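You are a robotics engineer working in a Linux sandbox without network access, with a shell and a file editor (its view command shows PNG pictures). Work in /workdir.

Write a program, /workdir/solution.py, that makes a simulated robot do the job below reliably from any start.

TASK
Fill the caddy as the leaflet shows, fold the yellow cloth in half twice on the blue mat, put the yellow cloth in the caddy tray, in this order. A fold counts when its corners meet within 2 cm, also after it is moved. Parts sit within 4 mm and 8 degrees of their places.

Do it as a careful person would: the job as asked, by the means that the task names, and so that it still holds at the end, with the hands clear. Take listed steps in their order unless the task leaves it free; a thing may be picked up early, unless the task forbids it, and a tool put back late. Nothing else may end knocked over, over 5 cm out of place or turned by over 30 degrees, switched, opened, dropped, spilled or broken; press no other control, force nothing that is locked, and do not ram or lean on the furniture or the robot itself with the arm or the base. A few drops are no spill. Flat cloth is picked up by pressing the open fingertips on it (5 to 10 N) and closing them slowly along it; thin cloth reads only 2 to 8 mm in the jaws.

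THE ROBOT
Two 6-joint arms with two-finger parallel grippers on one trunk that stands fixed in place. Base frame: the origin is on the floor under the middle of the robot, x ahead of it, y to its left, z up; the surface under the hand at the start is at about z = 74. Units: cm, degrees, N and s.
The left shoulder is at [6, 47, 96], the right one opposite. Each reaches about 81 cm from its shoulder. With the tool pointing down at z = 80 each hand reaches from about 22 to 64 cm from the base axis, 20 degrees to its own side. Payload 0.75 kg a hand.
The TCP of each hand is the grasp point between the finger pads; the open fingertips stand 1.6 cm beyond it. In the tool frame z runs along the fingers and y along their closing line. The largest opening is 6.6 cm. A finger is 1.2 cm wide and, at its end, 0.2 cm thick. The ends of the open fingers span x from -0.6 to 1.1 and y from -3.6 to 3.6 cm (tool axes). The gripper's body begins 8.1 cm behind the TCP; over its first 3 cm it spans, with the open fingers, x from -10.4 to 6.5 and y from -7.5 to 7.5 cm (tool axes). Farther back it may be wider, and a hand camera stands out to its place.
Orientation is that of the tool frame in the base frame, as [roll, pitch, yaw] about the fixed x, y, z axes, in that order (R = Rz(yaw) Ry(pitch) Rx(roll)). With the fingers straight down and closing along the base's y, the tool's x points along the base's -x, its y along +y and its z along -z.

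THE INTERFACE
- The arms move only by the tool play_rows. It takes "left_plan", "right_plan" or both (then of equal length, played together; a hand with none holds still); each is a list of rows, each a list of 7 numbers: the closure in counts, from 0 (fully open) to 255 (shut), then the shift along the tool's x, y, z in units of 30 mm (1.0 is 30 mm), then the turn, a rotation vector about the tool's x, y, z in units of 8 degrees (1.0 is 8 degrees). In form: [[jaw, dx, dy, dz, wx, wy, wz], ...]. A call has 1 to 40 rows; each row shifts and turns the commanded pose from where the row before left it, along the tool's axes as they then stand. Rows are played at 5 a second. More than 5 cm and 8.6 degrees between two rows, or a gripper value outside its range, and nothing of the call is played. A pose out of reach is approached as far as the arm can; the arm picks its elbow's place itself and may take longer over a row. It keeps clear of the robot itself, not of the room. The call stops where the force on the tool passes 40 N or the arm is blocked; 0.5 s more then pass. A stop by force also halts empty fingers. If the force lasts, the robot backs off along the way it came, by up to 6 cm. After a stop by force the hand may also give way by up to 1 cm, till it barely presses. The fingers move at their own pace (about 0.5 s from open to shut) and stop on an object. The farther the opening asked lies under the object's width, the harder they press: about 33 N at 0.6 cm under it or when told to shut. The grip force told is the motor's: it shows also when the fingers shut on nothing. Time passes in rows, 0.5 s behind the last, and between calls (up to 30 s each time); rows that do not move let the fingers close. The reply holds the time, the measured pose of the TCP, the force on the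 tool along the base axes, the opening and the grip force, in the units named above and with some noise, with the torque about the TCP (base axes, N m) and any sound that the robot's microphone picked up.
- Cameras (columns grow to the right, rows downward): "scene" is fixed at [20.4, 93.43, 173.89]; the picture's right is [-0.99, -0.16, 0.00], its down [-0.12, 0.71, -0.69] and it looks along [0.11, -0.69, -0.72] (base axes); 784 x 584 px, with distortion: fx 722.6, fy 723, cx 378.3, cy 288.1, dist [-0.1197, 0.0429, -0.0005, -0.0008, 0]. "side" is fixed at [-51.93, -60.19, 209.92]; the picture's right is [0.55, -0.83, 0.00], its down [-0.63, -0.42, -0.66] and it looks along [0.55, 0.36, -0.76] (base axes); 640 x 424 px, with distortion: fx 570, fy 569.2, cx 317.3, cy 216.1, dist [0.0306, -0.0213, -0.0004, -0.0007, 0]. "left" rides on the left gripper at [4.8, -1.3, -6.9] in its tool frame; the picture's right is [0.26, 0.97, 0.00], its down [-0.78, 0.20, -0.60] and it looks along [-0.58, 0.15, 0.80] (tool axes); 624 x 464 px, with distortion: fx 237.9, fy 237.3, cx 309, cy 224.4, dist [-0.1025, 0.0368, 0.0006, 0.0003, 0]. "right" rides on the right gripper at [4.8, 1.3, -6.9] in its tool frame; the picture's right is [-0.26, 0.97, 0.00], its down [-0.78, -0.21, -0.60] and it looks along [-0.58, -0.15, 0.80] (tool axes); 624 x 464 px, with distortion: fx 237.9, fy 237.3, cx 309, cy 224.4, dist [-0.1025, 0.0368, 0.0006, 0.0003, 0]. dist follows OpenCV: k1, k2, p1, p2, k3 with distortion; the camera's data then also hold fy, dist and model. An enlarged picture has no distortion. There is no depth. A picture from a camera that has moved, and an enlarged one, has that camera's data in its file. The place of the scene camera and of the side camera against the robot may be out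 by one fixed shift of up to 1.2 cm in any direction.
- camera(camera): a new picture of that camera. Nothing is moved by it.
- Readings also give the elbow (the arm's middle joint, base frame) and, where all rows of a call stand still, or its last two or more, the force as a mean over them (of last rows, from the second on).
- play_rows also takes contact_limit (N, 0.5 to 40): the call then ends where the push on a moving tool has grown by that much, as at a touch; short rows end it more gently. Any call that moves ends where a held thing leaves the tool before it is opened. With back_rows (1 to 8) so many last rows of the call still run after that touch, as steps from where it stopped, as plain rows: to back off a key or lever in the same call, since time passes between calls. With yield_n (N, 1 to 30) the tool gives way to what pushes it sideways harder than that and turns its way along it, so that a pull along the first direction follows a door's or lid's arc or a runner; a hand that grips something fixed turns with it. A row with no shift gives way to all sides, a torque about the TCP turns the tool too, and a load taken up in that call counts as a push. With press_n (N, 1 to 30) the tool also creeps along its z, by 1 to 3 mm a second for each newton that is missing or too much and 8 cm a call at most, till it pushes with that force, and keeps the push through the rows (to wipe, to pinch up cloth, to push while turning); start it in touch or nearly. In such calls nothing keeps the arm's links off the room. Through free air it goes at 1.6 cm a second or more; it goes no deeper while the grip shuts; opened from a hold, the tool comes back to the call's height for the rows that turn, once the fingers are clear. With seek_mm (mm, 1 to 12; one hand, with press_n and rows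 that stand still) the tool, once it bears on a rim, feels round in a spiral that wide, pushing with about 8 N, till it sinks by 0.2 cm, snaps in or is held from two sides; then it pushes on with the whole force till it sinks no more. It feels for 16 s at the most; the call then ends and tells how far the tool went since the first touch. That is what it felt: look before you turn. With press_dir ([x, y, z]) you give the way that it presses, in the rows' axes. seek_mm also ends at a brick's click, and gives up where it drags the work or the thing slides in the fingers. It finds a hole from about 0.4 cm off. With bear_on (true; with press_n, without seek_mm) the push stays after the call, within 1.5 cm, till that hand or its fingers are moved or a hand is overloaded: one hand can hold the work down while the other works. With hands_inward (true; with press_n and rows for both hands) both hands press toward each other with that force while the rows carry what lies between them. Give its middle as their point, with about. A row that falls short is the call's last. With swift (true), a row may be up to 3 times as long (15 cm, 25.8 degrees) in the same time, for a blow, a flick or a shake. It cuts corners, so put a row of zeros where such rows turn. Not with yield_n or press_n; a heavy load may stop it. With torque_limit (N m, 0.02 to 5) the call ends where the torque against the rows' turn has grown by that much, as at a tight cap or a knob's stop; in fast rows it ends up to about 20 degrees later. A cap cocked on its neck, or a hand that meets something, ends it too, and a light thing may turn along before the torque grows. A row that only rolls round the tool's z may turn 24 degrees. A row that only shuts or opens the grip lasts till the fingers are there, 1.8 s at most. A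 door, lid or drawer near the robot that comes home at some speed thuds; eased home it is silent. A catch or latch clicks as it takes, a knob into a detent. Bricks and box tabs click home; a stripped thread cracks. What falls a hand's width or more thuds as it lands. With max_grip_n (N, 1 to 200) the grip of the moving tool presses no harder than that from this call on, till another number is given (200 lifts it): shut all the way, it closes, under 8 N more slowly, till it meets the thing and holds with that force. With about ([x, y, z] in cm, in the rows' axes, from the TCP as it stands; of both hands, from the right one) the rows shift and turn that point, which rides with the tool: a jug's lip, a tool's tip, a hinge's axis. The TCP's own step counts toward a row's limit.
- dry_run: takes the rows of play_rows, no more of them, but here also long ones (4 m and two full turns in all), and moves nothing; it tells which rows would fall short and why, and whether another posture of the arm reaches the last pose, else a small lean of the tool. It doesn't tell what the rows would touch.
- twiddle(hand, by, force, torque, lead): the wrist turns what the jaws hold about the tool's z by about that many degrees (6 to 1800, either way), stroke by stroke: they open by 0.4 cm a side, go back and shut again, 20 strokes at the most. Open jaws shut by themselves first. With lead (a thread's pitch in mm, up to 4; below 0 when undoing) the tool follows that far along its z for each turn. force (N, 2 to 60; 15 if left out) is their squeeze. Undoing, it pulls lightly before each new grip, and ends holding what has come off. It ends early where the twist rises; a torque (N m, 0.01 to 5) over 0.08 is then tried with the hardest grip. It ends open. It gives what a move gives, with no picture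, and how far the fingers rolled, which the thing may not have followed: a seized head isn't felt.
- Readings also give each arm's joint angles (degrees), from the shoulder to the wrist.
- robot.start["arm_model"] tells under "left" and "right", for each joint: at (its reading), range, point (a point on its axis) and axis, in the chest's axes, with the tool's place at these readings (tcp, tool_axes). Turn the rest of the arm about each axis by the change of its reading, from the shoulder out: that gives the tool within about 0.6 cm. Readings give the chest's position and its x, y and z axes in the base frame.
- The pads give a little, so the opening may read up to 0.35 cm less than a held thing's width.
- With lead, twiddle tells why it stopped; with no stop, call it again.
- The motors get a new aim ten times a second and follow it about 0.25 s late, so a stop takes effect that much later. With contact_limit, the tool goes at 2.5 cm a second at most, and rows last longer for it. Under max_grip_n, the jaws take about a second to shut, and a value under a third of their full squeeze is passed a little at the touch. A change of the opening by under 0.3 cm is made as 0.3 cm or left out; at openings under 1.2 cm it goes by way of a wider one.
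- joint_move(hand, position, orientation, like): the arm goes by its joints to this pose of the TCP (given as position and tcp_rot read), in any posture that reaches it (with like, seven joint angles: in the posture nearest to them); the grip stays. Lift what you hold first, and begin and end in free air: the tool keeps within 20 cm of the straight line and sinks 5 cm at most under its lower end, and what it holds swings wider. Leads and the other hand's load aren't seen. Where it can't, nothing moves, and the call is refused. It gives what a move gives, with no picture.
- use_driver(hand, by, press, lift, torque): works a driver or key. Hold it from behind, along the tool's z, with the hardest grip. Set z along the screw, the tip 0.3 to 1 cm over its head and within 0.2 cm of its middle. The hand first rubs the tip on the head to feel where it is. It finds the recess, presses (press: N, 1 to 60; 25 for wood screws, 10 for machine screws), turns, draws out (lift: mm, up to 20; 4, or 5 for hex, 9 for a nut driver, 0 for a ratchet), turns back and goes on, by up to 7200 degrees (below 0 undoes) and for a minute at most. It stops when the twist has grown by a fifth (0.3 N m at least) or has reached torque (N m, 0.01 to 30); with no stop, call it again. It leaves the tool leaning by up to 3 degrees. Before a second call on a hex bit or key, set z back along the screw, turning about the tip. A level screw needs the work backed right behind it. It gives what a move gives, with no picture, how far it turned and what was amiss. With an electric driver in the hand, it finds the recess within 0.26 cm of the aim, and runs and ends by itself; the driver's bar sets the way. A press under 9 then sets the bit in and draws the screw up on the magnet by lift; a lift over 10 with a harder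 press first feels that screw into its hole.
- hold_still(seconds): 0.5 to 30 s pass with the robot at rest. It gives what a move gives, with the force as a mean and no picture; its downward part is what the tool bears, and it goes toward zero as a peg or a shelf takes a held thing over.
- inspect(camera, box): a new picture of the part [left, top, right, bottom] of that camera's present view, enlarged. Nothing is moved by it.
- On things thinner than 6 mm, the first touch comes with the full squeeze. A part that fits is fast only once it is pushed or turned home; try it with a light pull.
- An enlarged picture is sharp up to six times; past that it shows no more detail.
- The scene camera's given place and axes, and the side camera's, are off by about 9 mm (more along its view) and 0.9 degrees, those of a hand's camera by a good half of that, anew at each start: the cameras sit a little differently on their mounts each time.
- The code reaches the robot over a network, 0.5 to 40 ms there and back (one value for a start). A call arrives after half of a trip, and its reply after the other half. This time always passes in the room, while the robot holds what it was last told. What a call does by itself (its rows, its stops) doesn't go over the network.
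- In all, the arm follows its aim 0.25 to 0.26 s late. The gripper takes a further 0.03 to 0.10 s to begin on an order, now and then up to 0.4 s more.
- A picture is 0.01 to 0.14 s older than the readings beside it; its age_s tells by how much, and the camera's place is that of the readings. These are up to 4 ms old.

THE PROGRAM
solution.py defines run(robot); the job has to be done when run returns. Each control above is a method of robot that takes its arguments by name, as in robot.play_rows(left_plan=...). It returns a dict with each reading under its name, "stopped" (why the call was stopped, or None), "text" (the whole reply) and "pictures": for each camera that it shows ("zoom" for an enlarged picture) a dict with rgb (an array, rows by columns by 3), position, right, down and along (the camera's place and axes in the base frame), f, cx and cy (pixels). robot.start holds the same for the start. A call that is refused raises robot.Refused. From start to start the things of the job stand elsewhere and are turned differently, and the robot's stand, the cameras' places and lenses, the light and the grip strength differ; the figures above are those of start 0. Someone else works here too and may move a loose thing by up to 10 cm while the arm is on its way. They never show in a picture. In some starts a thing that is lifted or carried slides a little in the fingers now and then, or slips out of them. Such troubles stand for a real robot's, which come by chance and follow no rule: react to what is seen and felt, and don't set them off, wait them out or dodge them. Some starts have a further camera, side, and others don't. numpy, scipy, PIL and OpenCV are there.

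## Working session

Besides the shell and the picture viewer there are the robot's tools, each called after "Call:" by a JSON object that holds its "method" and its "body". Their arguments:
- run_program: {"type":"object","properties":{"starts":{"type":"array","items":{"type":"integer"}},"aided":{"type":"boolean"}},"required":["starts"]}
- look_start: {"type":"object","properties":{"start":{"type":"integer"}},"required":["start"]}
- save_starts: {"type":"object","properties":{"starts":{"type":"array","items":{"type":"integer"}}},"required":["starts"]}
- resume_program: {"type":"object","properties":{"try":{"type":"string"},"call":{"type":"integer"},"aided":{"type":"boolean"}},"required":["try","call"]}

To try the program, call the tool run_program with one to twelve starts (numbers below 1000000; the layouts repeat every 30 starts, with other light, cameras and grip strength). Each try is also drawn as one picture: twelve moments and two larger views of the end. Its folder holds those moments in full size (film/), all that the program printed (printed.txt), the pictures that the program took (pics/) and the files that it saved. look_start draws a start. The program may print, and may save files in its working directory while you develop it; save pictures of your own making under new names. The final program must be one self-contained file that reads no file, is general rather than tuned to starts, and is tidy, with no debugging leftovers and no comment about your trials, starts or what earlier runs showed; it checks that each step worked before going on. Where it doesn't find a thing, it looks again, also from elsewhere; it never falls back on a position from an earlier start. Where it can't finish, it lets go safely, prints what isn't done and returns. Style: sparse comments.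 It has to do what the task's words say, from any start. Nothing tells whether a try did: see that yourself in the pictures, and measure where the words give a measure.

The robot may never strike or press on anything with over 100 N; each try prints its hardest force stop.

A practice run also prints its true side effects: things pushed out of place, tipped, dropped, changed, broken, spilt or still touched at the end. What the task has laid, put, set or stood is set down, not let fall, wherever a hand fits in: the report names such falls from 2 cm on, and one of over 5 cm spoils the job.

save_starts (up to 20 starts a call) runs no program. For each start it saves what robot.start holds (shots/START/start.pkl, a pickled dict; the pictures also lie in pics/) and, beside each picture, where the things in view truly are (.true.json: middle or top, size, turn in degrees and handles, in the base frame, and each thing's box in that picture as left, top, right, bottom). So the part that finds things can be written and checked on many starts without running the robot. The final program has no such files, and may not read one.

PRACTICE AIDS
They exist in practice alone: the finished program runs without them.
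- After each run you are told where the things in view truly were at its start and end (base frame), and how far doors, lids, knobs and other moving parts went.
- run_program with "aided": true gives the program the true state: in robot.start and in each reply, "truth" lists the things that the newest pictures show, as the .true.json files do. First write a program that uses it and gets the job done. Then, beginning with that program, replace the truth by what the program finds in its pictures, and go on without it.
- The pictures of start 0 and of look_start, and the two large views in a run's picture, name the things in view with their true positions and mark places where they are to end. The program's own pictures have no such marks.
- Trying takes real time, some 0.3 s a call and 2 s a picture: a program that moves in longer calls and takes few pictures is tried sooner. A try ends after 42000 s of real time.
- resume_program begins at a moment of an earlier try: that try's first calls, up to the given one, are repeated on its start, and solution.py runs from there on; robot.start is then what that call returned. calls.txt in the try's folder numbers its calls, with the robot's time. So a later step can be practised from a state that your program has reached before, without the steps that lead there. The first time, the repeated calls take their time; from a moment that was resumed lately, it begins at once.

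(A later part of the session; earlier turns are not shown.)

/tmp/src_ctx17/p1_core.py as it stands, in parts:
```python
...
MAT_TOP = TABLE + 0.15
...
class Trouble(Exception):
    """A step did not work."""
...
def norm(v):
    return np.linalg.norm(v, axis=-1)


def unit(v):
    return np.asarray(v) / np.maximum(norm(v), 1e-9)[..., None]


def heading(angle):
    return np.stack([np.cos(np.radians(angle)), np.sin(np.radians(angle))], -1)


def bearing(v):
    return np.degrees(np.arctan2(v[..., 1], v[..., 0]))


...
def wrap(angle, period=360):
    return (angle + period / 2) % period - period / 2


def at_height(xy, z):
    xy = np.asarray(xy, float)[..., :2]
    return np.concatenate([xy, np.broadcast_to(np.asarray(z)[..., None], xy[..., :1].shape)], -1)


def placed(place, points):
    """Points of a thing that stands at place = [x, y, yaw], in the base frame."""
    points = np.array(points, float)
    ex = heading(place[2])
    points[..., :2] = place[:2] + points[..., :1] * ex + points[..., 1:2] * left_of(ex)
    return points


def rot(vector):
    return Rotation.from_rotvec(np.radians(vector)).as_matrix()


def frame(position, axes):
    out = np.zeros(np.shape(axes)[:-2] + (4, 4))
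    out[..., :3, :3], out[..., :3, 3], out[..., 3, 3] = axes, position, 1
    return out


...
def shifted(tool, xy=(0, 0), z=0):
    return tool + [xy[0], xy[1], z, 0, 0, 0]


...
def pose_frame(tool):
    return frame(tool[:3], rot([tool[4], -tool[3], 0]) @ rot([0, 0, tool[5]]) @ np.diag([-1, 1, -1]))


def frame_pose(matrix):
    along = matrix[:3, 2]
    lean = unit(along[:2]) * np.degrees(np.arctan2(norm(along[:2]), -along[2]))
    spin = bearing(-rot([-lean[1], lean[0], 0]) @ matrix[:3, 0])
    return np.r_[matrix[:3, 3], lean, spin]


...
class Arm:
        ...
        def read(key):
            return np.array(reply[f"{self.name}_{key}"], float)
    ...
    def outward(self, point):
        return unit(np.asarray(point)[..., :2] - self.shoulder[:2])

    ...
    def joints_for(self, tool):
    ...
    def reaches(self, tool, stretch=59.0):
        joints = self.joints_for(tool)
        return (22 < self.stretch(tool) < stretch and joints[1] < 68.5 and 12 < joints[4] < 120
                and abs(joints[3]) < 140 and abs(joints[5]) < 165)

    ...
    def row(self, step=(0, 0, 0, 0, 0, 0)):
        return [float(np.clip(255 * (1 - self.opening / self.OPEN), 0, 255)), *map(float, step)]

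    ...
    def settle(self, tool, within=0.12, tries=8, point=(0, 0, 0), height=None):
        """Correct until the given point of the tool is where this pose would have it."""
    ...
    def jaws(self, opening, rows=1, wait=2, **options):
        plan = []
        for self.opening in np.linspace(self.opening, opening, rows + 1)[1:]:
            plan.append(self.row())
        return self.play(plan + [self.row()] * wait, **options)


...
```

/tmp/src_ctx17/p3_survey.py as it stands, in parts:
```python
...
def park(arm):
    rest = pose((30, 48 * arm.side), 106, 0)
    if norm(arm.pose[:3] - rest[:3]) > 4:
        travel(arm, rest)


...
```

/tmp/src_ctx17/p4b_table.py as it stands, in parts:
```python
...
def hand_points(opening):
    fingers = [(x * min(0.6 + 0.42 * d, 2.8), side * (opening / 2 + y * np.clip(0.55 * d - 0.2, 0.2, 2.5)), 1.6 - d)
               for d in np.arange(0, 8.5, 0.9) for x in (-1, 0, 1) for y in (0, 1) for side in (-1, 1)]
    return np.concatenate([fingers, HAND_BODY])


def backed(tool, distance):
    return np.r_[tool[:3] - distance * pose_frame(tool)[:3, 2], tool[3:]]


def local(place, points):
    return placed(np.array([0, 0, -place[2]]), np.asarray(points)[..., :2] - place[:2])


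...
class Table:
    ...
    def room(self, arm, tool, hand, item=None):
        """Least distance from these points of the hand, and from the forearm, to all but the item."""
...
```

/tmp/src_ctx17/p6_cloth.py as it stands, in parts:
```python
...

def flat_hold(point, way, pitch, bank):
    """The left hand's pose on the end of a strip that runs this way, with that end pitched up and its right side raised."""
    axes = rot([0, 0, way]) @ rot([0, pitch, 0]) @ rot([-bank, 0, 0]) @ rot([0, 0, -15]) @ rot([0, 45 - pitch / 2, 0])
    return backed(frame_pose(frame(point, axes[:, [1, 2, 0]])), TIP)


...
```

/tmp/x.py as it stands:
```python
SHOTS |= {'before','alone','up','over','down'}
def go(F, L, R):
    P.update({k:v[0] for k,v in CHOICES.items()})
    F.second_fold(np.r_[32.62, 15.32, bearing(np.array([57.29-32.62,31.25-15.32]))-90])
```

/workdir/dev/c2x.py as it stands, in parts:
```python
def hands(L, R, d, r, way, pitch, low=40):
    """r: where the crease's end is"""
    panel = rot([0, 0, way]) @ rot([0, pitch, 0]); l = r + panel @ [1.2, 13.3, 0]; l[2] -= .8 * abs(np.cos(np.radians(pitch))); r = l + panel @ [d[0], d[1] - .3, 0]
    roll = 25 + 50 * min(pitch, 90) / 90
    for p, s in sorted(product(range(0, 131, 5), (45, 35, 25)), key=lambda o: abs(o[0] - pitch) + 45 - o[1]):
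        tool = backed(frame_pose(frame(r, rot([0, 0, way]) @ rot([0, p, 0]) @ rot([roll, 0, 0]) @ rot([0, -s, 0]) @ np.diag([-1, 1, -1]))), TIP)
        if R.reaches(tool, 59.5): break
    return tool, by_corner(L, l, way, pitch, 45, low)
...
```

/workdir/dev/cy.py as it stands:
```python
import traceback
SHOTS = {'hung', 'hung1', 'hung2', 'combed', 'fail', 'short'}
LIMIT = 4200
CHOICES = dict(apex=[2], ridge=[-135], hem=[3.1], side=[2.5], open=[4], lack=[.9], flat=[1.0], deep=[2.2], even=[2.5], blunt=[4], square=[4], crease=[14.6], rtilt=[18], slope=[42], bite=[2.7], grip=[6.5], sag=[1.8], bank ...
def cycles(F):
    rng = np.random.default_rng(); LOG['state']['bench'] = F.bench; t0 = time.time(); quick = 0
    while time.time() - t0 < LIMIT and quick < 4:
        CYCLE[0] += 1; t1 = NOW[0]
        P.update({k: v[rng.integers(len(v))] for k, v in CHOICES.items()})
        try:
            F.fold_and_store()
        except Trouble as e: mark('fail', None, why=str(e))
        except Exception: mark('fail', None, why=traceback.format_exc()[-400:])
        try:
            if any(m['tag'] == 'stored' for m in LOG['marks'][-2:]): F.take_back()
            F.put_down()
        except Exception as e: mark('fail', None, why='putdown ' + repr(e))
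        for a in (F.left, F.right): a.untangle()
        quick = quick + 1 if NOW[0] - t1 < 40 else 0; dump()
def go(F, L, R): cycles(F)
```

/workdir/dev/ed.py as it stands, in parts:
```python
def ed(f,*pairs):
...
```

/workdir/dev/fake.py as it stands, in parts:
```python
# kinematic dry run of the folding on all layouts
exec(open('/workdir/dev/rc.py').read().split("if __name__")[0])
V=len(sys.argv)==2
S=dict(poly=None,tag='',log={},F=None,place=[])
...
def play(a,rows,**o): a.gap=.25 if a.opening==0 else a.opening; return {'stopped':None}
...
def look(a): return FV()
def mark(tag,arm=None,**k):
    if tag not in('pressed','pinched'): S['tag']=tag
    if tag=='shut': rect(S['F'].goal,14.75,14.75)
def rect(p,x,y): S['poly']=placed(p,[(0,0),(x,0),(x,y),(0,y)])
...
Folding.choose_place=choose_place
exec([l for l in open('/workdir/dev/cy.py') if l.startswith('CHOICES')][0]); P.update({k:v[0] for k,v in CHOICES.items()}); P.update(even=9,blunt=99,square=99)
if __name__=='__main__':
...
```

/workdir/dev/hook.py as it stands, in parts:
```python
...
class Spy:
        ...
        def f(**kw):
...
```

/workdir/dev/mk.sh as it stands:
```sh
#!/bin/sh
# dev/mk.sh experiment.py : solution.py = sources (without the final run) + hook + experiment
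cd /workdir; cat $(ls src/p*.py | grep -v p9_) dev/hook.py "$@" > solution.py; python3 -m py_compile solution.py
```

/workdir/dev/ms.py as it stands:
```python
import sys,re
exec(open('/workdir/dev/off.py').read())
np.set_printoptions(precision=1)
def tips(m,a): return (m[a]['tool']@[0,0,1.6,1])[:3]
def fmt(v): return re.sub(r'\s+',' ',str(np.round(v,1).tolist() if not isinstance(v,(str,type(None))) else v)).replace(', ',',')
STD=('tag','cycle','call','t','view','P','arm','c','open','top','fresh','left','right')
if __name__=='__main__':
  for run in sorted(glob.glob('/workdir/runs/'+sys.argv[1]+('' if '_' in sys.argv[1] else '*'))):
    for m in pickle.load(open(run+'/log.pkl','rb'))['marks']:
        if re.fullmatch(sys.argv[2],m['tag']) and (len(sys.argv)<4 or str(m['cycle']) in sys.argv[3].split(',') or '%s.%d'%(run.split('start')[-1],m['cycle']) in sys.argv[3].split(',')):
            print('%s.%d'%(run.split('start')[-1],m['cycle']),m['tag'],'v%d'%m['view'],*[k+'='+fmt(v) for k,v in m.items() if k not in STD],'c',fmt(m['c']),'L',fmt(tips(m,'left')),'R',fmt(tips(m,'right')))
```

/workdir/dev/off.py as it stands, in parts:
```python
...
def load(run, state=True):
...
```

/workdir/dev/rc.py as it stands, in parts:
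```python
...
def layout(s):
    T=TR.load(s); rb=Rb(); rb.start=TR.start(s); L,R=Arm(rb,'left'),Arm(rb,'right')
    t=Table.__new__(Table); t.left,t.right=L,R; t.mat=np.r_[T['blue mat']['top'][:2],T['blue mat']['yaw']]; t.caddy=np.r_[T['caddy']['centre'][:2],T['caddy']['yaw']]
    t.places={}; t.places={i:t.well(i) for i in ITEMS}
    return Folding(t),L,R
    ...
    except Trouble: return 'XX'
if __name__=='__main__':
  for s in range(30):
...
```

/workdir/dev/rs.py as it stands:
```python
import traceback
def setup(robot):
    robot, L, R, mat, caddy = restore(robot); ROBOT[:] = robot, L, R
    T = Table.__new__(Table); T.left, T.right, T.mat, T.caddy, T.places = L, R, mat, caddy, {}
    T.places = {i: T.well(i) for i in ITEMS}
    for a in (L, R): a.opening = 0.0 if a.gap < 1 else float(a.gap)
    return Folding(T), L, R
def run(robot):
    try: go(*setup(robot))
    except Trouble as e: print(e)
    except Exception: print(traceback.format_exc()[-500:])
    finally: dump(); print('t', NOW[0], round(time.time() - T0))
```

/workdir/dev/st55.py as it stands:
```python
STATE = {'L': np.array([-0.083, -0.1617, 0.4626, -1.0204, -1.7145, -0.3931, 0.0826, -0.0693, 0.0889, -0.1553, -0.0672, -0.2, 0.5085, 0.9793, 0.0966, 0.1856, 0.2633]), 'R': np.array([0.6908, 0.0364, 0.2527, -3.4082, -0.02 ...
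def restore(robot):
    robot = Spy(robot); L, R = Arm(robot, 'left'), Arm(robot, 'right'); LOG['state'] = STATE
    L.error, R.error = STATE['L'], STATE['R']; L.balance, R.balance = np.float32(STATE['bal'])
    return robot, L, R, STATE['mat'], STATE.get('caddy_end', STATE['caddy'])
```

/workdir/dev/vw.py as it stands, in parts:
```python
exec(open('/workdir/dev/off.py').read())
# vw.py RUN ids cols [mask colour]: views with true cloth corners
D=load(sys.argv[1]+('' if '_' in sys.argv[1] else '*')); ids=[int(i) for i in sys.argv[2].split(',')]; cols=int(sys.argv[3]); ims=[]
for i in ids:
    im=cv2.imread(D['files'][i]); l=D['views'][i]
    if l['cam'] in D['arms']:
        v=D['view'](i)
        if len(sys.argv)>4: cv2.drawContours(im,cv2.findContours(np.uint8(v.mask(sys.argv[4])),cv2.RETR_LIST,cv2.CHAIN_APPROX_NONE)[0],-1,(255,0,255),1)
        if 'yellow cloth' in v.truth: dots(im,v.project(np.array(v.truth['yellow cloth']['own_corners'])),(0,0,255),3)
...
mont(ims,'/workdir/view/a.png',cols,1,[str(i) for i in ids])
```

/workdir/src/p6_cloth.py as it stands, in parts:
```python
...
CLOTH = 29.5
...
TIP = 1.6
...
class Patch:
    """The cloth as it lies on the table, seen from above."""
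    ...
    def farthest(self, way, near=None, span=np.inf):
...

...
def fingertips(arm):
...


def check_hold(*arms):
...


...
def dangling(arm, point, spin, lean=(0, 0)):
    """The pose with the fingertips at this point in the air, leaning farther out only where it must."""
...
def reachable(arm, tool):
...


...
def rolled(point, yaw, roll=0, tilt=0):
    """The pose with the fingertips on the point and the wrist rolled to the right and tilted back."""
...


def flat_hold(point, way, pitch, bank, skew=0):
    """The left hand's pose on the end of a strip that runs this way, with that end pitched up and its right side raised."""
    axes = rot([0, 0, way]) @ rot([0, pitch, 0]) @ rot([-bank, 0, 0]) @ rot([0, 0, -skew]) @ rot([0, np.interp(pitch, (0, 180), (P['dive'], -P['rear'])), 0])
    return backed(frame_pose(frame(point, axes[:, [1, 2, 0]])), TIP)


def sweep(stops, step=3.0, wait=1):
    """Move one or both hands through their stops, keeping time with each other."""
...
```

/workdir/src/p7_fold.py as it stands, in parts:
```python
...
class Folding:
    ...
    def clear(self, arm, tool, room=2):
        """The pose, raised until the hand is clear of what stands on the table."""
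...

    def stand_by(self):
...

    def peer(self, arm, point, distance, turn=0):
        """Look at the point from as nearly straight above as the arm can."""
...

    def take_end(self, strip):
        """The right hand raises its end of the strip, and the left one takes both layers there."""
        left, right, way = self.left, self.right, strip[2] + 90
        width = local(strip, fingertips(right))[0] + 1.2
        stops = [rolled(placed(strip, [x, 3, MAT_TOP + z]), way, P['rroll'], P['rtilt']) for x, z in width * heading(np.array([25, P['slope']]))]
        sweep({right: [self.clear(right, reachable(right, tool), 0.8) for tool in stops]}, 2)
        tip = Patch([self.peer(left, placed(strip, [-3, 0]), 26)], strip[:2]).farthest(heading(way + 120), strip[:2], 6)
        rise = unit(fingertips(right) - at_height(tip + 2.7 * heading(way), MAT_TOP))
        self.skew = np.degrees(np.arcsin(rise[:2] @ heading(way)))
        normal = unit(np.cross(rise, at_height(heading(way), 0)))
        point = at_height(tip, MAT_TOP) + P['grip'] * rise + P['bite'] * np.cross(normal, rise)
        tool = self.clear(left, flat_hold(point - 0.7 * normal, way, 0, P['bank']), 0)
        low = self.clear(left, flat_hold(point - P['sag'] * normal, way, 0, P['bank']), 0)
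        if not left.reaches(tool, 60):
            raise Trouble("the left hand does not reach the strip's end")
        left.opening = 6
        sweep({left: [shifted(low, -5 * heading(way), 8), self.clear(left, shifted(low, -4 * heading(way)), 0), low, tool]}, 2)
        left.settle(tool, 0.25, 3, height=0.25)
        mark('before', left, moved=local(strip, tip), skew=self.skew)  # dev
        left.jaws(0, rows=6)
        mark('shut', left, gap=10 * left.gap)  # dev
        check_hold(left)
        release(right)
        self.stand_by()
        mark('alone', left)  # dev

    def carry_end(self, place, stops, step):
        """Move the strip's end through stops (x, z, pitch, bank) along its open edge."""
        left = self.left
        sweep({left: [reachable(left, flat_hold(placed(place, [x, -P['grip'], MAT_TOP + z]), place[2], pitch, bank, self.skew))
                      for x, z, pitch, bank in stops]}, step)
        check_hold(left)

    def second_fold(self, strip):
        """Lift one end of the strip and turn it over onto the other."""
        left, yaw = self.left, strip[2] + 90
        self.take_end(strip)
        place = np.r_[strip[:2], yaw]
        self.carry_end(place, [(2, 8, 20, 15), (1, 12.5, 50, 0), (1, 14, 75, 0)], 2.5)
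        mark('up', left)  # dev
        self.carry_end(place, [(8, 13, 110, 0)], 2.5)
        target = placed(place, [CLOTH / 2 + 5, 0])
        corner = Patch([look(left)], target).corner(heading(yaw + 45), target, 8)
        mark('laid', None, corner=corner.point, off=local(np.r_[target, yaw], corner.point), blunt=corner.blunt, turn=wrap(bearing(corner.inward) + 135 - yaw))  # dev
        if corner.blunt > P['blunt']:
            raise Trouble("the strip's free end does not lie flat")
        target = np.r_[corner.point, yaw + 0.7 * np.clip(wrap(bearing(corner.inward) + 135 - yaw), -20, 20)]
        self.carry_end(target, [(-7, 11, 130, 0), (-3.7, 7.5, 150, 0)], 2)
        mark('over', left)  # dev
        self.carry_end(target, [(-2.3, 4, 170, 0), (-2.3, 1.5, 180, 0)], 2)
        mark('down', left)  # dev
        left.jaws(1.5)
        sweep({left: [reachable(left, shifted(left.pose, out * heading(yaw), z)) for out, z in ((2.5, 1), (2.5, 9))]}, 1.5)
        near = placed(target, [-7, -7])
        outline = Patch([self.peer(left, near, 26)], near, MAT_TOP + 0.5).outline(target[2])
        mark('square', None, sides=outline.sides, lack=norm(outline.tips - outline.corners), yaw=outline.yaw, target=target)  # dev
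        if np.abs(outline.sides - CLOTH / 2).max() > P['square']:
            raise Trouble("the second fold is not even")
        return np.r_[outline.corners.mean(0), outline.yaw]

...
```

Call:
{"method": "resume_program", "body": {"try": "094_start55", "call": 352, "aided": true}}

```text
start 55: the program ran to its end; ended at 588 s after 29 calls; force stops 0; side effects: none; picture: runs/095_start55/film.png
truly, at the start (base frame, cm): air duster middle [30.6, -3.7, 79.9], turned -101.0 degrees; putty pot middle [28.4, -20.5, 76.8], turned 137.0 degrees; screen spray middle [32.1, -10.4, 79.3], turned 51.0 degrees; swab tube middle [29.6, 2.0, 78.0], turned 95.0 degrees; keyboard brush middle [26.2, -9.1, 77.8], turned -59.0 degrees; yellow cloth middle [55.0, 25.1, 76.1], its own corners [[43.8, 27.1, 75.4], [48.0, 23.1, 74.3], [58.9, 15.5, 74.3], [61.8, 37.7, 74.4]], 30% lying open; blue mat top [50.3, 23.5, 74.2], turned -98.0 degrees; caddy tray top [47.4, -11.4, 74.4], turned -98.0 degrees; caddy middle [50.3, -11.8, 75.5], turned -98.0 degrees
truly, at the end (base frame, cm): air duster middle [61.0, -6.7, 80.3], turned -157.0 degrees; putty pot middle [60.1, -11.9, 77.2], turned 99.0 degrees; screen spray middle [59.3, -16.6, 79.7], turned 106.0 degrees; swab tube middle [58.4, -20.9, 78.4], turned 101.0 degrees; keyboard brush middle [57.7, -24.6, 78.2], turned -49.0 degrees; yellow cloth middle [48.3, 16.1, 74.9], its own corners [[51.1, 24.6, 74.4], [53.0, 23.6, 74.5], [54.8, 24.9, 74.3], [49.9, 25.4, 74.7]], 27% lying open; blue mat top [50.3, 23.5, 74.2], turned -98.0 degrees; caddy tray top [46.3, -12.6, 74.4], turned -101.0 degrees; caddy middle [49.3, -13.2, 75.5], turned -101.0 degrees; fan carton middle [49.6, 57.4, 75.2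], turned -91.0 degrees
truly, parts that move: white spares box right side turns from 90 (shut) to 0 (open) degrees: 0 at the start, 0 to 0 on the way, 0 at the end; white spares box right front ear turns from 90 (shut) to 0 (open) degrees: -0 at the start, -0 to -0 on the way, -0 at the end; white spares box right back ear turns from 90 (shut) to 0 (open) degrees: 0 at the start, 0 to 0 on the way, 0 at the end; white spares box right lid wing turns from 90 (shut) to 0 (open) degrees: 0 at the start, 0 to 0 on the way, 0 at the end
t 588.2 181
```

```bash
cd /workdir && python3 dev/ms.py 095 'before|shut|alone|up|laid|over|down|square'; python3 dev/tg.py 095 'before|shut|alone|up|laid|over|down|square' 4
```

```text
55.0 before v2 moved=[3.2,-3.8] skew=17.4 c [[55.1,28.7,74.5],[31.9,10.8,75.9],[30.5,11.0,75.5],[53.9,29.4,74.8]] L [37.1,9.8,77.9] R [41.1,7.6,84.6]
55.0 shut v3 gap=2.6 c [[55.0,28.6,74.5],[32.3,12.0,76.4],[30.4,11.9,76.1],[53.9,29.3,74.8]] L [37.0,9.9,78.0] R [41.1,7.6,84.6]
55.0 alone v5 c [[55.2,28.3,74.5],[32.3,12.1,76.3],[30.4,11.8,76.3],[54.1,29.0,74.7]] L [37.0,9.9,78.0] R [31.8,-27.8,95.1]
55.0 up v7 c [[51.1,24.6,74.6],[33.2,14.6,89.3],[32.1,14.8,91.0],[50.0,25.4,74.9]] L [37.1,10.6,87.9] R [31.8,-27.8,95.1]
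55.0 laid v8 corner=[50.3,24.8] off=[0.3,-1.6] blunt=1.8 turn=-2.6 c [[51.1,24.6,74.6],[41.0,19.1,88.5],[40.7,20.1,90.4],[50.0,25.4,74.8]] L [42.8,13.9,87.2] R [31.8,-27.8,95.1]
55.0 over v10 c [[51.1,24.6,74.5],[49.1,22.8,82.3],[49.4,24.1,83.9],[50.0,25.4,74.8]] L [50.4,17.4,81.4] R [31.8,-27.8,95.1]
55.0 down v12 c [[51.1,24.5,74.4],[50.5,23.2,76.1],[52.7,24.4,77.4],[49.9,25.4,74.8]] L [51.7,17.9,75.6] R [31.8,-27.8,95.1]
55.0 square v13 sides=[13.3,15.6,18.5,15.0] lack=[2.6,0.1,3.1,0.8] yaw=27.5 target=[50.3,24.8,31.0] c [[51.1,24.6,74.4],[53.0,23.6,74.5],[54.8,24.9,74.3],[49.9,25.4,74.7]] L [46.6,16.3,90.2] R [31.8,-27.8,95.1]
8
```

View /workdir/view/a.png

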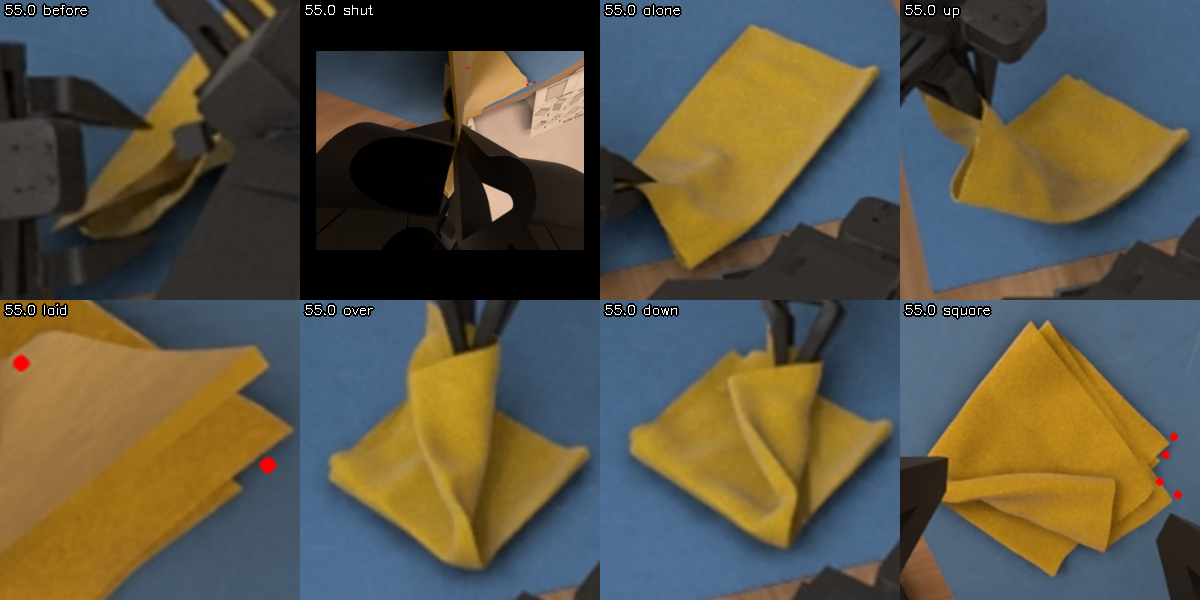

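```bash
cd /workdir
cat > /tmp/e1.py <<'E'
exec(open('/workdir/dev/ed.py').read())
ed('src/p7_fold.py',
('    def take_end(self','        near = placed(target, [-7, -7])'),
'''    def take_end(self, strip):
        """The right hand raises its end of the strip, and the left one takes both corners that hang from it."""
        left, right, way = self.left, self.right, strip[2] + 90
        stops = [rolled(placed(strip, [x, y, MAT_TOP + z]), way, P['rroll'], P['rtilt'])
                 for x, y, z in ((12, 3, 6), (9, 3.5, 11), (6, 4, P['high']))]
        sweep({right: [self.clear(right, reachable(right, tool), 0.8) for tool in stops]}, 2)
        grip = fingertips(right)
        view = self.peer(left, placed(strip, [-12, 0]), 26)
        mark('raised', None)  # dev
        c = np.array(TRUTH['yellow cloth']['own_corners'])  # dev
        tip = c[np.argsort(norm(c - grip))[:2]].mean(0)  # dev
        x, y, z = rot([0, 0, -way]) @ (grip - tip)
        pitch, bank = bearing(np.array([z, x])) - 12, bearing(np.array([-y, z]))
        axes = rot([0, 0, way]) @ rot([0, pitch, 0]) @ rot([-bank, 0, 0])
        point = tip + axes @ [P['bite'], -P['grip'], 0]
        tool = flat_hold(point, way + P['turn'], P['pitch'], P['bank'])
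        if not left.reaches(tool, 60):
            raise Trouble("the left hand does not reach the strip's end")
        left.opening = 6.6
        entry = shifted(tool, z=P['trace'])
        sweep({left: [shifted(entry, -7 * heading(way - 45), 6), shifted(entry, -5 * heading(way), 1), entry]}, 2)
        if P['trace']:
            left.jaws(1.3, rows=4)
            sweep({left: [tool]}, 0.7)
        left.settle(tool, 0.25, 3, height=0.25)
        mark('before', left, rel=[x, y, z], pitch=pitch, bank=bank, room=self.table.room(left, tool, hand_points(6)))  # dev
        left.jaws(0, rows=6)
        mark('shut', left, gap=10 * left.gap)  # dev
        check_hold(left)
        return norm(fingertips(left) - fingertips(right))

    def carry_end(self, place, width, stops, step):
        """Move the strip's end through stops (x, z, pitch, bank) along its open edge."""
        left, right, way = self.left, self.right, place[2]
        paths = {right: [], left: []}
        for x, z, pitch, bank in stops:
            point = placed(place, [x, -P['grip'], MAT_TOP + z])
            paths[left].append(self.clear(left, reachable(left, flat_hold(point, way, pitch, bank)), 0))
            point = point + rot([0, 0, way]) @ rot([0, pitch, 0]) @ rot([-bank, 0, 0]) @ [0, 0.3 - width, 0]
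            spin = max(way - np.interp(pitch, (30, 150), (0, P['spin'])), bearing(right.outward(point)) - 155)
            lean = np.interp(pitch, (30, 90), (P['rtilt'], 0)) * heading(way) + P['rroll'] * heading(way + 90)
            paths[right].append(self.clear(right, dangling(right, point, spin, lean), 0.8))
        sweep(paths, step)
        check_hold(left, right)

    def second_fold(self, strip):
        """Lift one end of the strip until only half of it lies, and turn it over onto the other end."""
        left, right, yaw = self.left, self.right, strip[2] + 90
        width = self.take_end(strip)
        place = np.r_[strip[:2], yaw]
        self.carry_end(place, width, [(1, 8.5, 35, 45), (-2, 12.5, 55, 10), (-4, 14, 75, 0)], 2)
        mark('up', left)  # dev
        self.carry_end(place, width, [(3, 13, 110, 0)], 2.5)
        target = placed(place, [CLOTH / 2, 0])
        corner = Patch([look(left)], target).corner(heading(yaw + 45), target, 8)
        mark('laid', None, corner=corner.point, off=local(np.r_[target, yaw], corner.point), blunt=corner.blunt, turn=wrap(bearing(corner.inward) + 135 - yaw))  # dev
        if corner.blunt > P['blunt']:
            raise Trouble("the strip's free end does not lie flat")
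        target = np.r_[corner.point, yaw + 0.7 * np.clip(wrap(bearing(corner.inward) + 135 - yaw), -20, 20)]
        self.carry_end(target, width, [(-8, 11, 130, 0), (-4.7, 7.5, 150, 0)], 2)
        mark('over', left)  # dev
        self.carry_end(target, width, [(-P['short'], 4, 170, 0), (-P['short'], 1.5, 180, 0)], 2)
        mark('down', left)  # dev
        left.opening = right.opening = 1.5
        sweep({arm: [arm.pose] * 2 for arm in (left, right)})
        sweep({right: [reachable(right, shifted(right.pose, 1.5 * heading(yaw - 45), 1.5)),
                       shifted(right.pose, -3 * right.outward(right.pose), 9)],
               left: [reachable(left, shifted(left.pose, out * heading(yaw), z)) for out, z in ((2.5, 1), (2.5, 9))]}, 1.5)
        self.stand_by()
''')
ed('src/p6_cloth.py',"def flat_hold(point, way, pitch, bank, skew=0):","def flat_hold(point, way, pitch, bank):"," @ rot([0, 0, -skew]) @"," @","(0, 180), (P['dive'], -P['rear'])","(60, 180), (0, -P['rear'])")
s=open('/workdir/dev/cy.py').read(); i=s.index('rtilt='); j=s.index('\n',i)
open('/workdir/dev/cy.py','w').write(s[:i]+"rtilt=[20], rroll=[35], high=[17], bite=[2.7], grip=[3.5], turn=[0], pitch=[25], bank=[80], trace=[0], spin=[110], rear=[45], short=[3.0])"+s[j:])
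E
python3 /tmp/e1.py; cat > dev/s3.py <<'E'
exec(open('/workdir/dev/off.py').read())
# corner pairs through fold 2: held pair (top - bottom) and free pair in strip axes (across, along, z)
for run in sorted(glob.glob('/workdir/runs/'+sys.argv[1]+'*')):
    for m in pickle.load(open(run+'/log.pkl','rb'))['marks']:
        c=m['c']; R=(m['right']['tool']@[0,0,1.6,1])[:3]; f=lambda v:' '.join('%.1f'%x for x in np.ravel(v))
        if m['tag']=='raised':
            h=np.argsort(norm(c-R))[:2]; o=[i for i in range(4) if i not in h]; print('%s.%d'%(run.split('start')[-1],m['cycle']),'held',h,'apart',f(norm(c[h[0]]-c[h[1]])),'free',f(norm(c[o[0]]-c[o[1]])))
        if m['tag'] in('before','shut','up','down'):
            l=(c[h]-(m['left']['tool']@[0,0,1.6,1])[:3])@m['left']['tool'][:3,:3]
            print('  ',m['tag'],'in tool',f(l[0]),'|',f(l[1]),*['%s=%s'%(k,f(m[k])) for k in ('rel','gap','room') if k in m],'free',f(norm(c[o[0]]-c[o[1]])))
        if m['tag']=='square':
            l=local(m['target'],c); print('   SQ %.1f'%norm(c[:,None]-c).max(),'held',f(l[h[0]]),'|',f(l[h[1]]),'free',f(l[o[0]]),'|',f(l[o[1]]),'sides',f(m['sides']),'lack',f(m['lack']))
        if m['tag']=='fail': print('   FAIL',m['why'][-80:])
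E
python3 - <<'E'
exec(open('/workdir/dev/ed.py').read())
ed('dev/fake.py',"    if tag=='shut':","    if tag=='raised': TRUTH['yellow cloth']=dict(own_corners=[fingertips(S['F'].right)+rot([0,0,S['F'].goal[2]])@[-1,-5,-12.5]]*4)\n    if tag=='shut':","V=len","TRUTH={}\nV=len")
E
python3 dev/fake.py 25 4; sed -i "s/'alone',/'raised',/" /tmp/x.py; dev/mk.sh dev/st55.py dev/rs.py dev/cy.py /tmp/x.py
```

```text
25 31,8,-9/-2 31,15,-54/1 raised:hands-0.6 shut:hands-0.7 up:hands-0.9 laid:hands-0.8 
4 27,17,-3/3 25,23,-54/4 hung1:span-0.6 raised:Lroom-2.0 raised:hands-0.7 shut:Lroom-0.9 shut:hands-0.8 up:hands-0.8 laid:hands-0.3 
```

```bash
cd /workdir && cat > /tmp/k3.py <<'E'
exec(open('/workdir/dev/rc.py').read().split("if __name__")[0])
np.set_printoptions(precision=0,suppress=True,linewidth=200)
def hold(point,way,pitch,bank,inp,flip):
    axes = rot([0,0,way])@rot([0,pitch,0])@rot([-bank,0,0])@rot([0,0,-inp])@rot([0,np.interp(pitch,(60,180),(0,-45)),0])
    return backed(frame_pose(frame(point,axes[:,[1,2,0]]*[flip,flip,1])),TIP)
for n,strip in ((25,(32.6,15.3,-57)),(4,(30,27,-80))):
  F,L,R=layout(n); strip=np.array(strip,float); way=strip[2]+90; place=np.r_[strip[:2],way]
  for flip,inp,rr in ((1,15,45),(1,25,45),(-1,0,35),(-1,10,35)):
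    o=''
    for x,z,pitch,bank in [(3,9,20,80),(1,10,35,45),(-2,12.5,55,10),(-4,14,75,0),(3,13,110,0),(10,7.5,150,0),(12,1.5,180,0)]:
        point=placed(place,[x,-3.5,MAT_TOP+z]); t=hold(point,way,pitch,bank,inp,flip)
        point=point+rot([0,0,way])@rot([0,pitch,0])@rot([-bank,0,0])@[0,-10,0]
        spin=max(way-np.interp(pitch,(30,150),(0,110)),bearing(R.outward(point))-155)
        r=dangling(R,point,spin,np.interp(pitch,(30,90),(20,0))*heading(way)+rr*heading(way+90))
        a=hand_points(6*(bank>60)); b=hand_points(0); A=pose_frame(t);B=pose_frame(r)
        d=KDTree(a@A[:3,:3].T+A[:3,3]).query(b@B[:3,:3].T+B[:3,3])[0].min()
        o+=' d%.1f r%.1f%s'%(d,F.table.room(L,t,a),L.joints_for(t)[3:].astype(int).tolist())
    print(n,flip,inp,rr,o.replace(', ',','))
E
python3 /tmp/k3.py
```

```text
25 1 15 45  d6.1 r-1.9[75,94,-134] d5.6 r3.5[69,76,-99] d5.5 r5.3[49,56,-49] d4.9 r7.8[29,50,-25] d4.4 r11.2[-4,46,9] d8.6 r11.5[-32,62,36] d11.7 r2.4[-41,78,41]
25 1 25 45  d8.6 r-5.6[81,101,-137] d8.3 r1.9[79,77,-108] d8.2 r4.4[63,48,-62] d7.6 r7.6[40,37,-36] d6.9 r10.5[-8,32,10] d9.0 r11.0[-39,52,38] d11.8 r2.4[-46,69,39]
25 -1 0 35  d4.5 r1.1[65,85,51] d4.8 r0.9[54,77,94] d3.8 r6.3[36,71,142] d3.0 r8.6[21,69,163] d2.8 r11.1[-1,66,-168] d6.3 r12.0[-23,77,-142] d9.3 r2.4[-34,90,-134]
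25 -1 10 35  d5.9 r-0.0[72,91,46] d6.5 r-0.7[64,76,85] d5.5 r5.7[44,61,135] d4.8 r8.1[26,56,158] d4.5 r11.1[-3,53,-169] d7.5 r11.8[-28,67,-143] d9.6 r2.4[-39,82,-137]
4 1 15 45  d5.2 r-1.9[95,84,-165] d5.6 r-0.1[99,63,-125] d5.4 r5.2[70,32,-50] d4.8 r6.6[25,31,3] d4.2 r10.9[-14,45,51] d5.8 r8.6[-24,71,60] d10.8 r2.4[-27,91,57]
4 1 25 45  d7.8 r-5.6[97,94,-171] d8.2 r-0.2[110,72,-139] d8.1 r4.4[99,25,-76] d7.5 r6.3[21,17,10] d6.7 r10.1[-29,38,63] d8.1 r9.8[-32,65,61] d11.5 r2.4[-32,84,53]
4 -1 0 35  d3.8 r-3.5[90,69,26] d4.7 r0.1[78,56,77] d3.7 r5.8[48,48,146] d2.9 r6.6[26,50,-178] d2.3 r10.9[-1,58,-138] d5.4 r8.6[-14,81,-119] d8.5 r2.4[-21,99,-115]
4 -1 10 35  d5.2 r-2.5[94,79,17] d6.4 r-1.5[92,59,62] d5.4 r5.3[61,37,137] d4.7 r6.6[25,37,-177] d4.0 r10.9[-9,50,-132] d6.7 r9.4[-21,74,-120] d9.4 r2.4[-25,94,-120]
```

```bash
cd /workdir && python3 - <<'E'
exec(open('/workdir/dev/ed.py').read())
ed('src/p6_cloth.py',"@ rot([-bank, 0, 0]) @","@ rot([-bank, 0, 0]) @ rot([0, 0, -10]) @")
ed('dev/cy.py',"rroll=[35], high=[17]","rroll=[45], high=[19]")
ed('src/p7_fold.py',"(1, 8.5, 35, 45)","(1, 10.5, 35, 45)")
E
python3 dev/fake.py 25; dev/mk.sh dev/st55.py dev/rs.py dev/cy.py /tmp/x.py
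```

```text
25 31,8,-9/-2 31,15,-54/1 
```

Call:
{"method": "resume_program", "body": {"try": "094_start55", "call": 352, "aided": true}}

```text
start 55: the program ran to its end; ended at 591 s after 28 calls; force stops 0; side effects: none; picture: runs/096_start55/film.png
truly, at the start (base frame, cm): air duster middle [30.6, -3.7, 79.9], turned -101.0 degrees; putty pot middle [28.4, -20.5, 76.8], turned 137.0 degrees; screen spray middle [32.1, -10.4, 79.3], turned 51.0 degrees; swab tube middle [29.6, 2.0, 78.0], turned 95.0 degrees; keyboard brush middle [26.2, -9.1, 77.8], turned -59.0 degrees; yellow cloth middle [55.0, 25.1, 76.1], its own corners [[43.8, 27.1, 75.4], [48.0, 23.1, 74.3], [58.9, 15.5, 74.3], [61.8, 37.7, 74.4]], 30% lying open; blue mat top [50.3, 23.5, 74.2], turned -98.0 degrees; caddy tray top [47.4, -11.4, 74.4], turned -98.0 degrees; caddy middle [50.3, -11.8, 75.5], turned -98.0 degrees
truly, at the end (base frame, cm): air duster middle [61.0, -6.7, 80.3], turned -157.0 degrees; putty pot middle [60.1, -11.9, 77.2], turned 99.0 degrees; screen spray middle [59.3, -16.6, 79.7], turned 106.0 degrees; swab tube middle [58.4, -20.9, 78.4], turned 101.0 degrees; keyboard brush middle [57.7, -24.6, 78.2], turned -49.0 degrees; yellow cloth middle [43.7, 12.6, 75.0], its own corners [[46.0, 22.4, 74.3], [43.2, 4.1, 76.8], [47.4, 21.9, 75.5], [44.8, 23.1, 74.4]], 25% lying open; blue mat top [50.3, 23.5, 74.2], turned -98.0 degrees; caddy tray top [46.3, -12.6, 74.4], turned -101.0 degrees; caddy middle [49.3, -13.2, 75.5], turned -101.0 degrees
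t 591.0 90
```

```bash
cd /workdir && python3 dev/s3.py 096; python3 dev/tg.py 096 'raised|before|shut|up|laid|over|down|square' 4
```

```text
55.0 held [2 1] apart 2.3 free 1.5
   before in tool 1.8 -1.5 0.6 | 2.9 -2.9 0.0 rel=5.0 2.6 11.6 room=4.3 free 1.4
   shut in tool 1.9 0.1 0.2 | 2.9 -3.0 -0.5 gap=9.0 free 1.4
   up in tool 2.5 -0.3 -0.2 | -7.5 -7.5 11.6 free 1.5
   down in tool 2.8 -0.4 -0.7 | -8.6 -8.1 6.8 free 1.4
   SQ 19.2 held 1.1 -1.8 | -12.5 -14.1 free 0.2 -0.6 | -0.4 0.7 sides 12.6 15.9 16.0 14.6 lack 0.5 1.0 1.1 1.3
8
```

View /workdir/view/a.png

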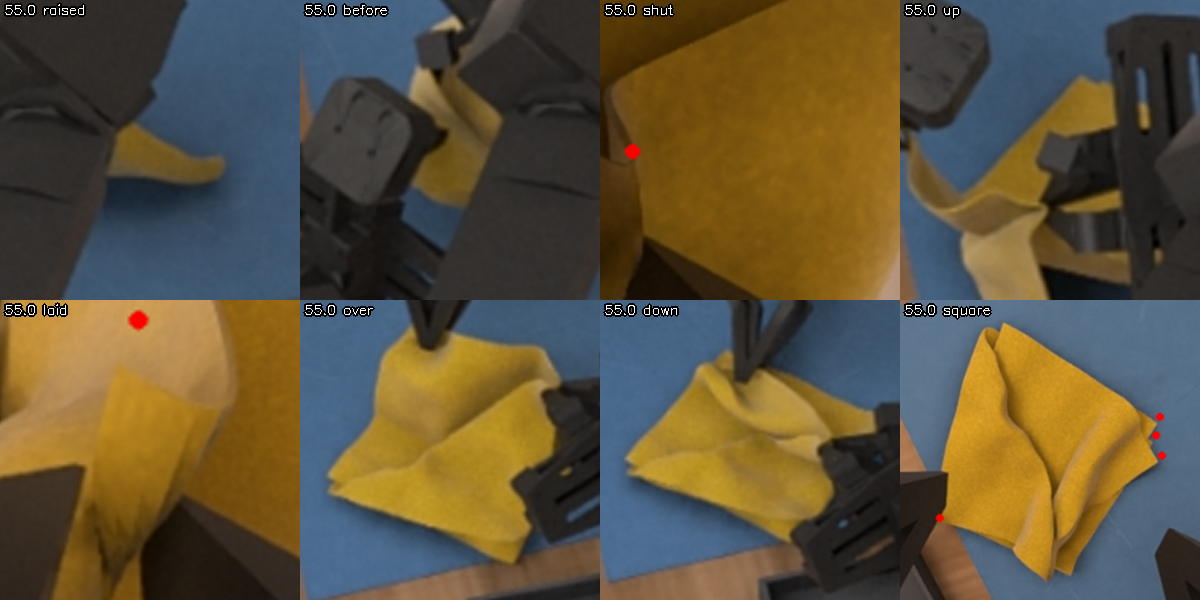

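```bash
cd /workdir && python3 dev/ms.py 096 'raised|before|shut'; python3 dev/vw.py 096 0,2 2
```

```text
55.0 raised v1 c [[50.5,25.0,74.5],[37.4,7.2,82.3],[35.5,7.8,83.4],[49.4,25.9,74.9]] L [26.5,25.2,92.1] R [39.2,12.4,94.4]
55.0 before v3 rel=[5.0,2.6,11.6] pitch=11.2 bank=102.7 room=4.3 c [[50.4,24.9,74.5],[39.3,7.5,82.3],[39.4,9.0,83.4],[49.4,25.8,74.9]] L [38.8,10.0,85.5] R [39.2,12.4,94.4]
55.0 shut v4 gap=9.0 c [[50.4,24.9,74.5],[38.8,7.4,82.4],[38.3,10.4,83.6],[49.4,25.8,74.8]] L [38.7,10.2,85.5] R [39.2,12.4,94.4]
```

View /workdir/view/a.png

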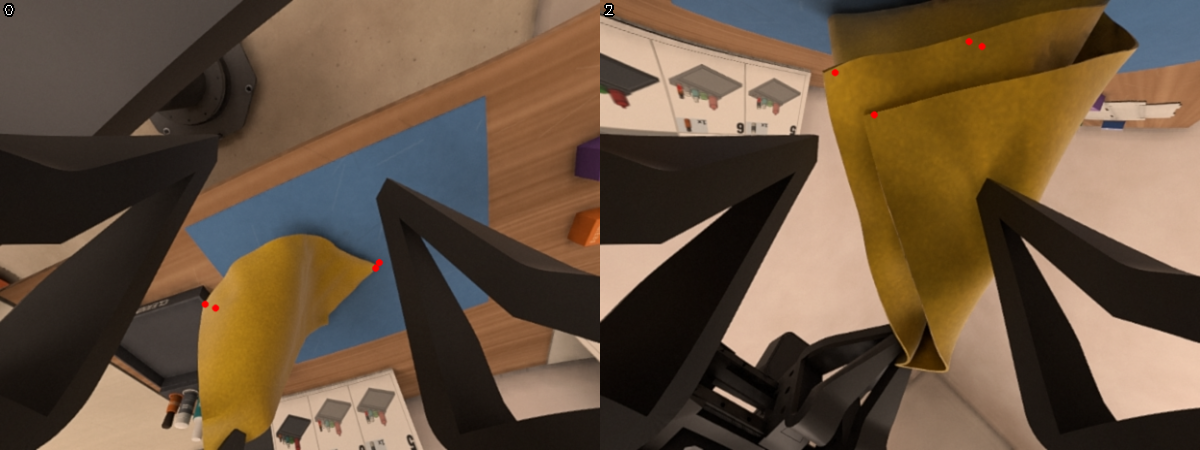

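```bash
cd /workdir
cat > /tmp/e1.py <<'E'
exec(open('/workdir/dev/ed.py').read())
ed('src/p7_fold.py',
("        stops = [rolled(placed(strip, [x, y, MAT_TOP + z])","        mark('shut'"),
'''        width = local(strip, fingertips(right))[0] + 1.2
        stops = [rolled(placed(strip, [x, 3, MAT_TOP + z]), way, P['rroll'], P['rtilt']) for x, z in width * heading(np.array([25, P['slope']]))]
        sweep({right: [self.clear(right, reachable(right, tool), 0.8) for tool in stops]}, 2)
        tip = Patch([self.peer(left, placed(strip, [-3, 0]), 26)], strip[:2], MAT_TOP + 1).farthest(heading(way + 120), strip[:2], 7)
        mark('raised', None)  # dev
        rise = unit(fingertips(right) - at_height(tip + 2.7 * heading(way), MAT_TOP))
        normal = unit(np.cross(rise, at_height(heading(way), 0)))
        point = at_height(tip, MAT_TOP) + P['grip'] * rise + P['bite'] * np.cross(normal, rise) - P['sag'] * normal
        tool = self.clear(left, flat_hold(point, way, 0, P['bank']), 0)
        if not left.reaches(tool, 60):
            raise Trouble("the left hand does not reach the strip's end")
        left.opening = left.OPEN
        tool[:3] += left.OPEN / 2 * pose_frame(tool)[:3, 1]
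        low = shifted(tool, 1.5 * heading(strip[2]), MAT_TOP + 0.5 - (pose_frame(tool) @ [0, -left.OPEN / 2, TIP, 1])[2])
        sweep({left: [shifted(low, -5 * heading(way), 8), shifted(low, -4 * heading(way), 0.3), low, tool]}, 1.5)
        left.settle(tool, 0.25, 3, height=0.25)
        mark('before', left, rel=rot([0, 0, -way]) @ rise, room=self.table.room(left, tool, hand_points(6)), point=point)  # dev
        rows = []
        for left.opening in np.linspace(left.OPEN, 0, 13)[1:]:
            rows.append(left.row((0, -left.OPEN / 6 / 12, 0, 0, 0, 0)))
        left.play(rows + [left.row()] * 2)
'''
,"[(1, 10.5, 35, 45), (-2, 12.5, 55, 10), (-4, 14, 75, 0)]","[(0, 8, 25, 15), (-2, 12.5, 55, 0), (-4, 14, 75, 0)]",
"return norm(fingertips(left) - fingertips(right))","return width - P['grip']")
ed('src/p6_cloth.py',"(60, 180), (0, -P['rear'])","(0, 180), (P['dive'], -P['rear'])","rot([0, 0, -10])","rot([0, 0, -P['splay']])")
ed('dev/cy.py',"rroll=[45], high=[19], bite=[2.7], grip=[3.5], turn=[0], pitch=[25], bank=[80], trace=[0]","rroll=[42], slope=[42], bite=[2.7], grip=[4.5], sag=[0.7], bank=[22], dive=[34], splay=[12]")
E
python3 /tmp/e1.py; python3 dev/fake.py 25;  dev/mk.sh dev/st55.py dev/rs.py dev/cy.py /tmp/x.py
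```

```text
25 31,8,-9/-2 31,15,-54/1 raised:Lroom-0.4 
```

Call:
{"method": "resume_program", "body": {"try": "094_start55", "call": 352, "aided": true}}

```text
start 55: the program ran to its end; ended at 586 s after 28 calls; force stops 0; side effects: none; picture: runs/097_start55/film.png
truly, at the start (base frame, cm): air duster middle [30.6, -3.7, 79.9], turned -101.0 degrees; putty pot middle [28.4, -20.5, 76.8], turned 137.0 degrees; screen spray middle [32.1, -10.4, 79.3], turned 51.0 degrees; swab tube middle [29.6, 2.0, 78.0], turned 95.0 degrees; keyboard brush middle [26.2, -9.1, 77.8], turned -59.0 degrees; yellow cloth middle [55.0, 25.1, 76.1], its own corners [[43.8, 27.1, 75.4], [48.0, 23.1, 74.3], [58.9, 15.5, 74.3], [61.8, 37.7, 74.4]], 30% lying open; blue mat top [50.3, 23.5, 74.2], turned -98.0 degrees; caddy tray top [47.4, -11.4, 74.4], turned -98.0 degrees; caddy middle [50.3, -11.8, 75.5], turned -98.0 degrees
truly, at the end (base frame, cm): air duster middle [61.0, -6.7, 80.3], turned -157.0 degrees; putty pot middle [60.1, -11.9, 77.2], turned 99.0 degrees; screen spray middle [59.3, -16.6, 79.7], turned 106.0 degrees; swab tube middle [58.4, -20.9, 78.4], turned 101.0 degrees; keyboard brush middle [57.7, -24.6, 78.2], turned -49.0 degrees; yellow cloth middle [44.2, 11.6, 74.8], its own corners [[46.0, 21.4, 74.4], [43.7, 2.3, 77.0], [45.8, 22.7, 74.5], [44.9, 22.1, 74.4]], 27% lying open; blue mat top [50.3, 23.5, 74.2], turned -98.0 degrees; caddy tray top [46.3, -12.6, 74.4], turned -101.0 degrees; caddy middle [49.3, -13.2, 75.5], turned -101.0 degrees
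t 586.1 89
```

```bash
cd /workdir && python3 dev/s3.py 097; python3 dev/tg.py 097 'raised|before|shut|up|laid|over|down|square' 4
```

```text
55.0 held [1 2] apart 1.7 free 1.3
   before in tool 2.1 -7.2 -2.2 | 3.6 -4.3 -4.5 rel=0.3 -0.6 0.8 room=2.4 free 1.3
   shut in tool 2.6 -4.8 -1.7 | 4.4 -2.3 -3.7 gap=1.6 free 1.3
   up in tool -6.8 -5.9 11.1 | 4.6 -2.3 -2.6 free 1.4
   down in tool -7.0 -7.8 8.2 | 5.0 0.5 -3.8 free 1.3
   SQ 20.7 held -12.8 -14.6 | 0.9 0.7 free 0.3 -0.4 | -0.2 0.8 sides 14.8 14.0 15.9 15.9 lack 0.1 0.8 0.0 1.5
8
```

View /workdir/view/a.png

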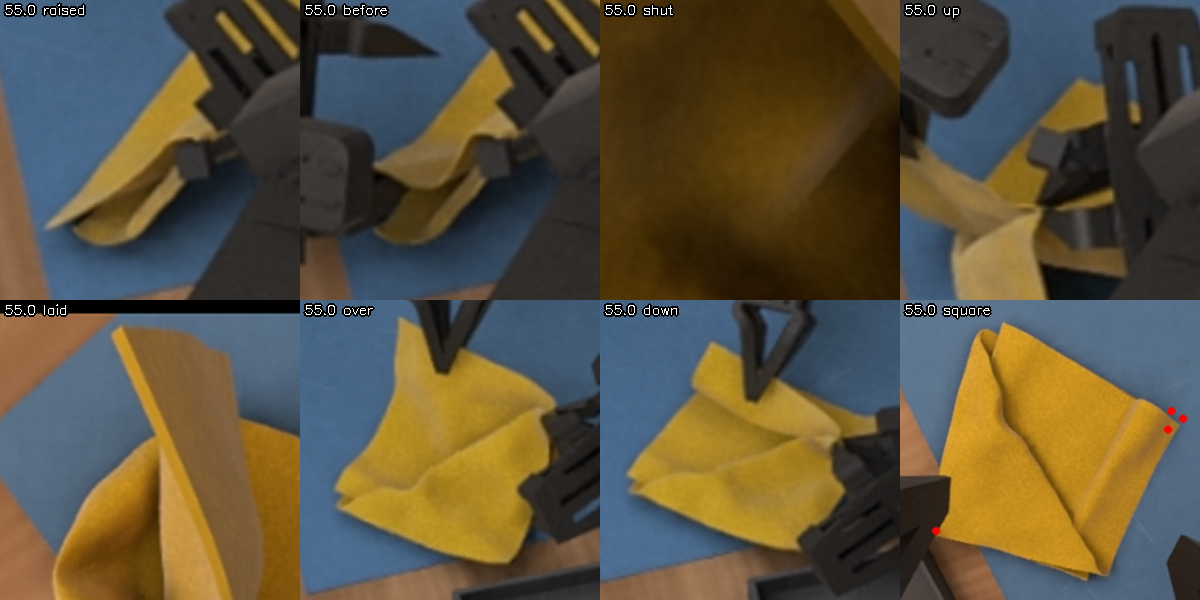

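```bash
cd /workdir; cat > /tmp/x2.py <<'E'
SHOTS |= {'raised','flat'}
def go(F, L, R):
    strip=np.r_[32.62, 15.32, bearing(np.array([57.29-32.62,31.25-15.32]))-90]; way=strip[2]+90
    park(L); x0=13.2; y0=3
    for roll,tilt,dx in ((15,40,0),(42,40,0),(42,15,0)):
        for z in (6,9,12):
            sweep({R:[reachable(R,rolled(placed(strip,[x0+dx,y0,MAT_TOP+z]),way,roll,tilt))]},1.5)
            mark('raised',None,v=[roll,tilt,dx,z],loc=np.c_[local(strip,np.array(TRUTH.get('yellow cloth',{}).get('own_corners',[[0,0,0]])))][0])
        x0+=3
        sweep({R:[F.clear(R,reachable(R,rolled(placed(strip,[x0,y0,MAT_TOP+5]),way,10,40)))]},1.5)
        mark('flat',None)
        x0-=3
E
dev/mk.sh dev/st55.py dev/rs.py dev/cy.py /tmp/x2.py
```

```text
(no output)
```

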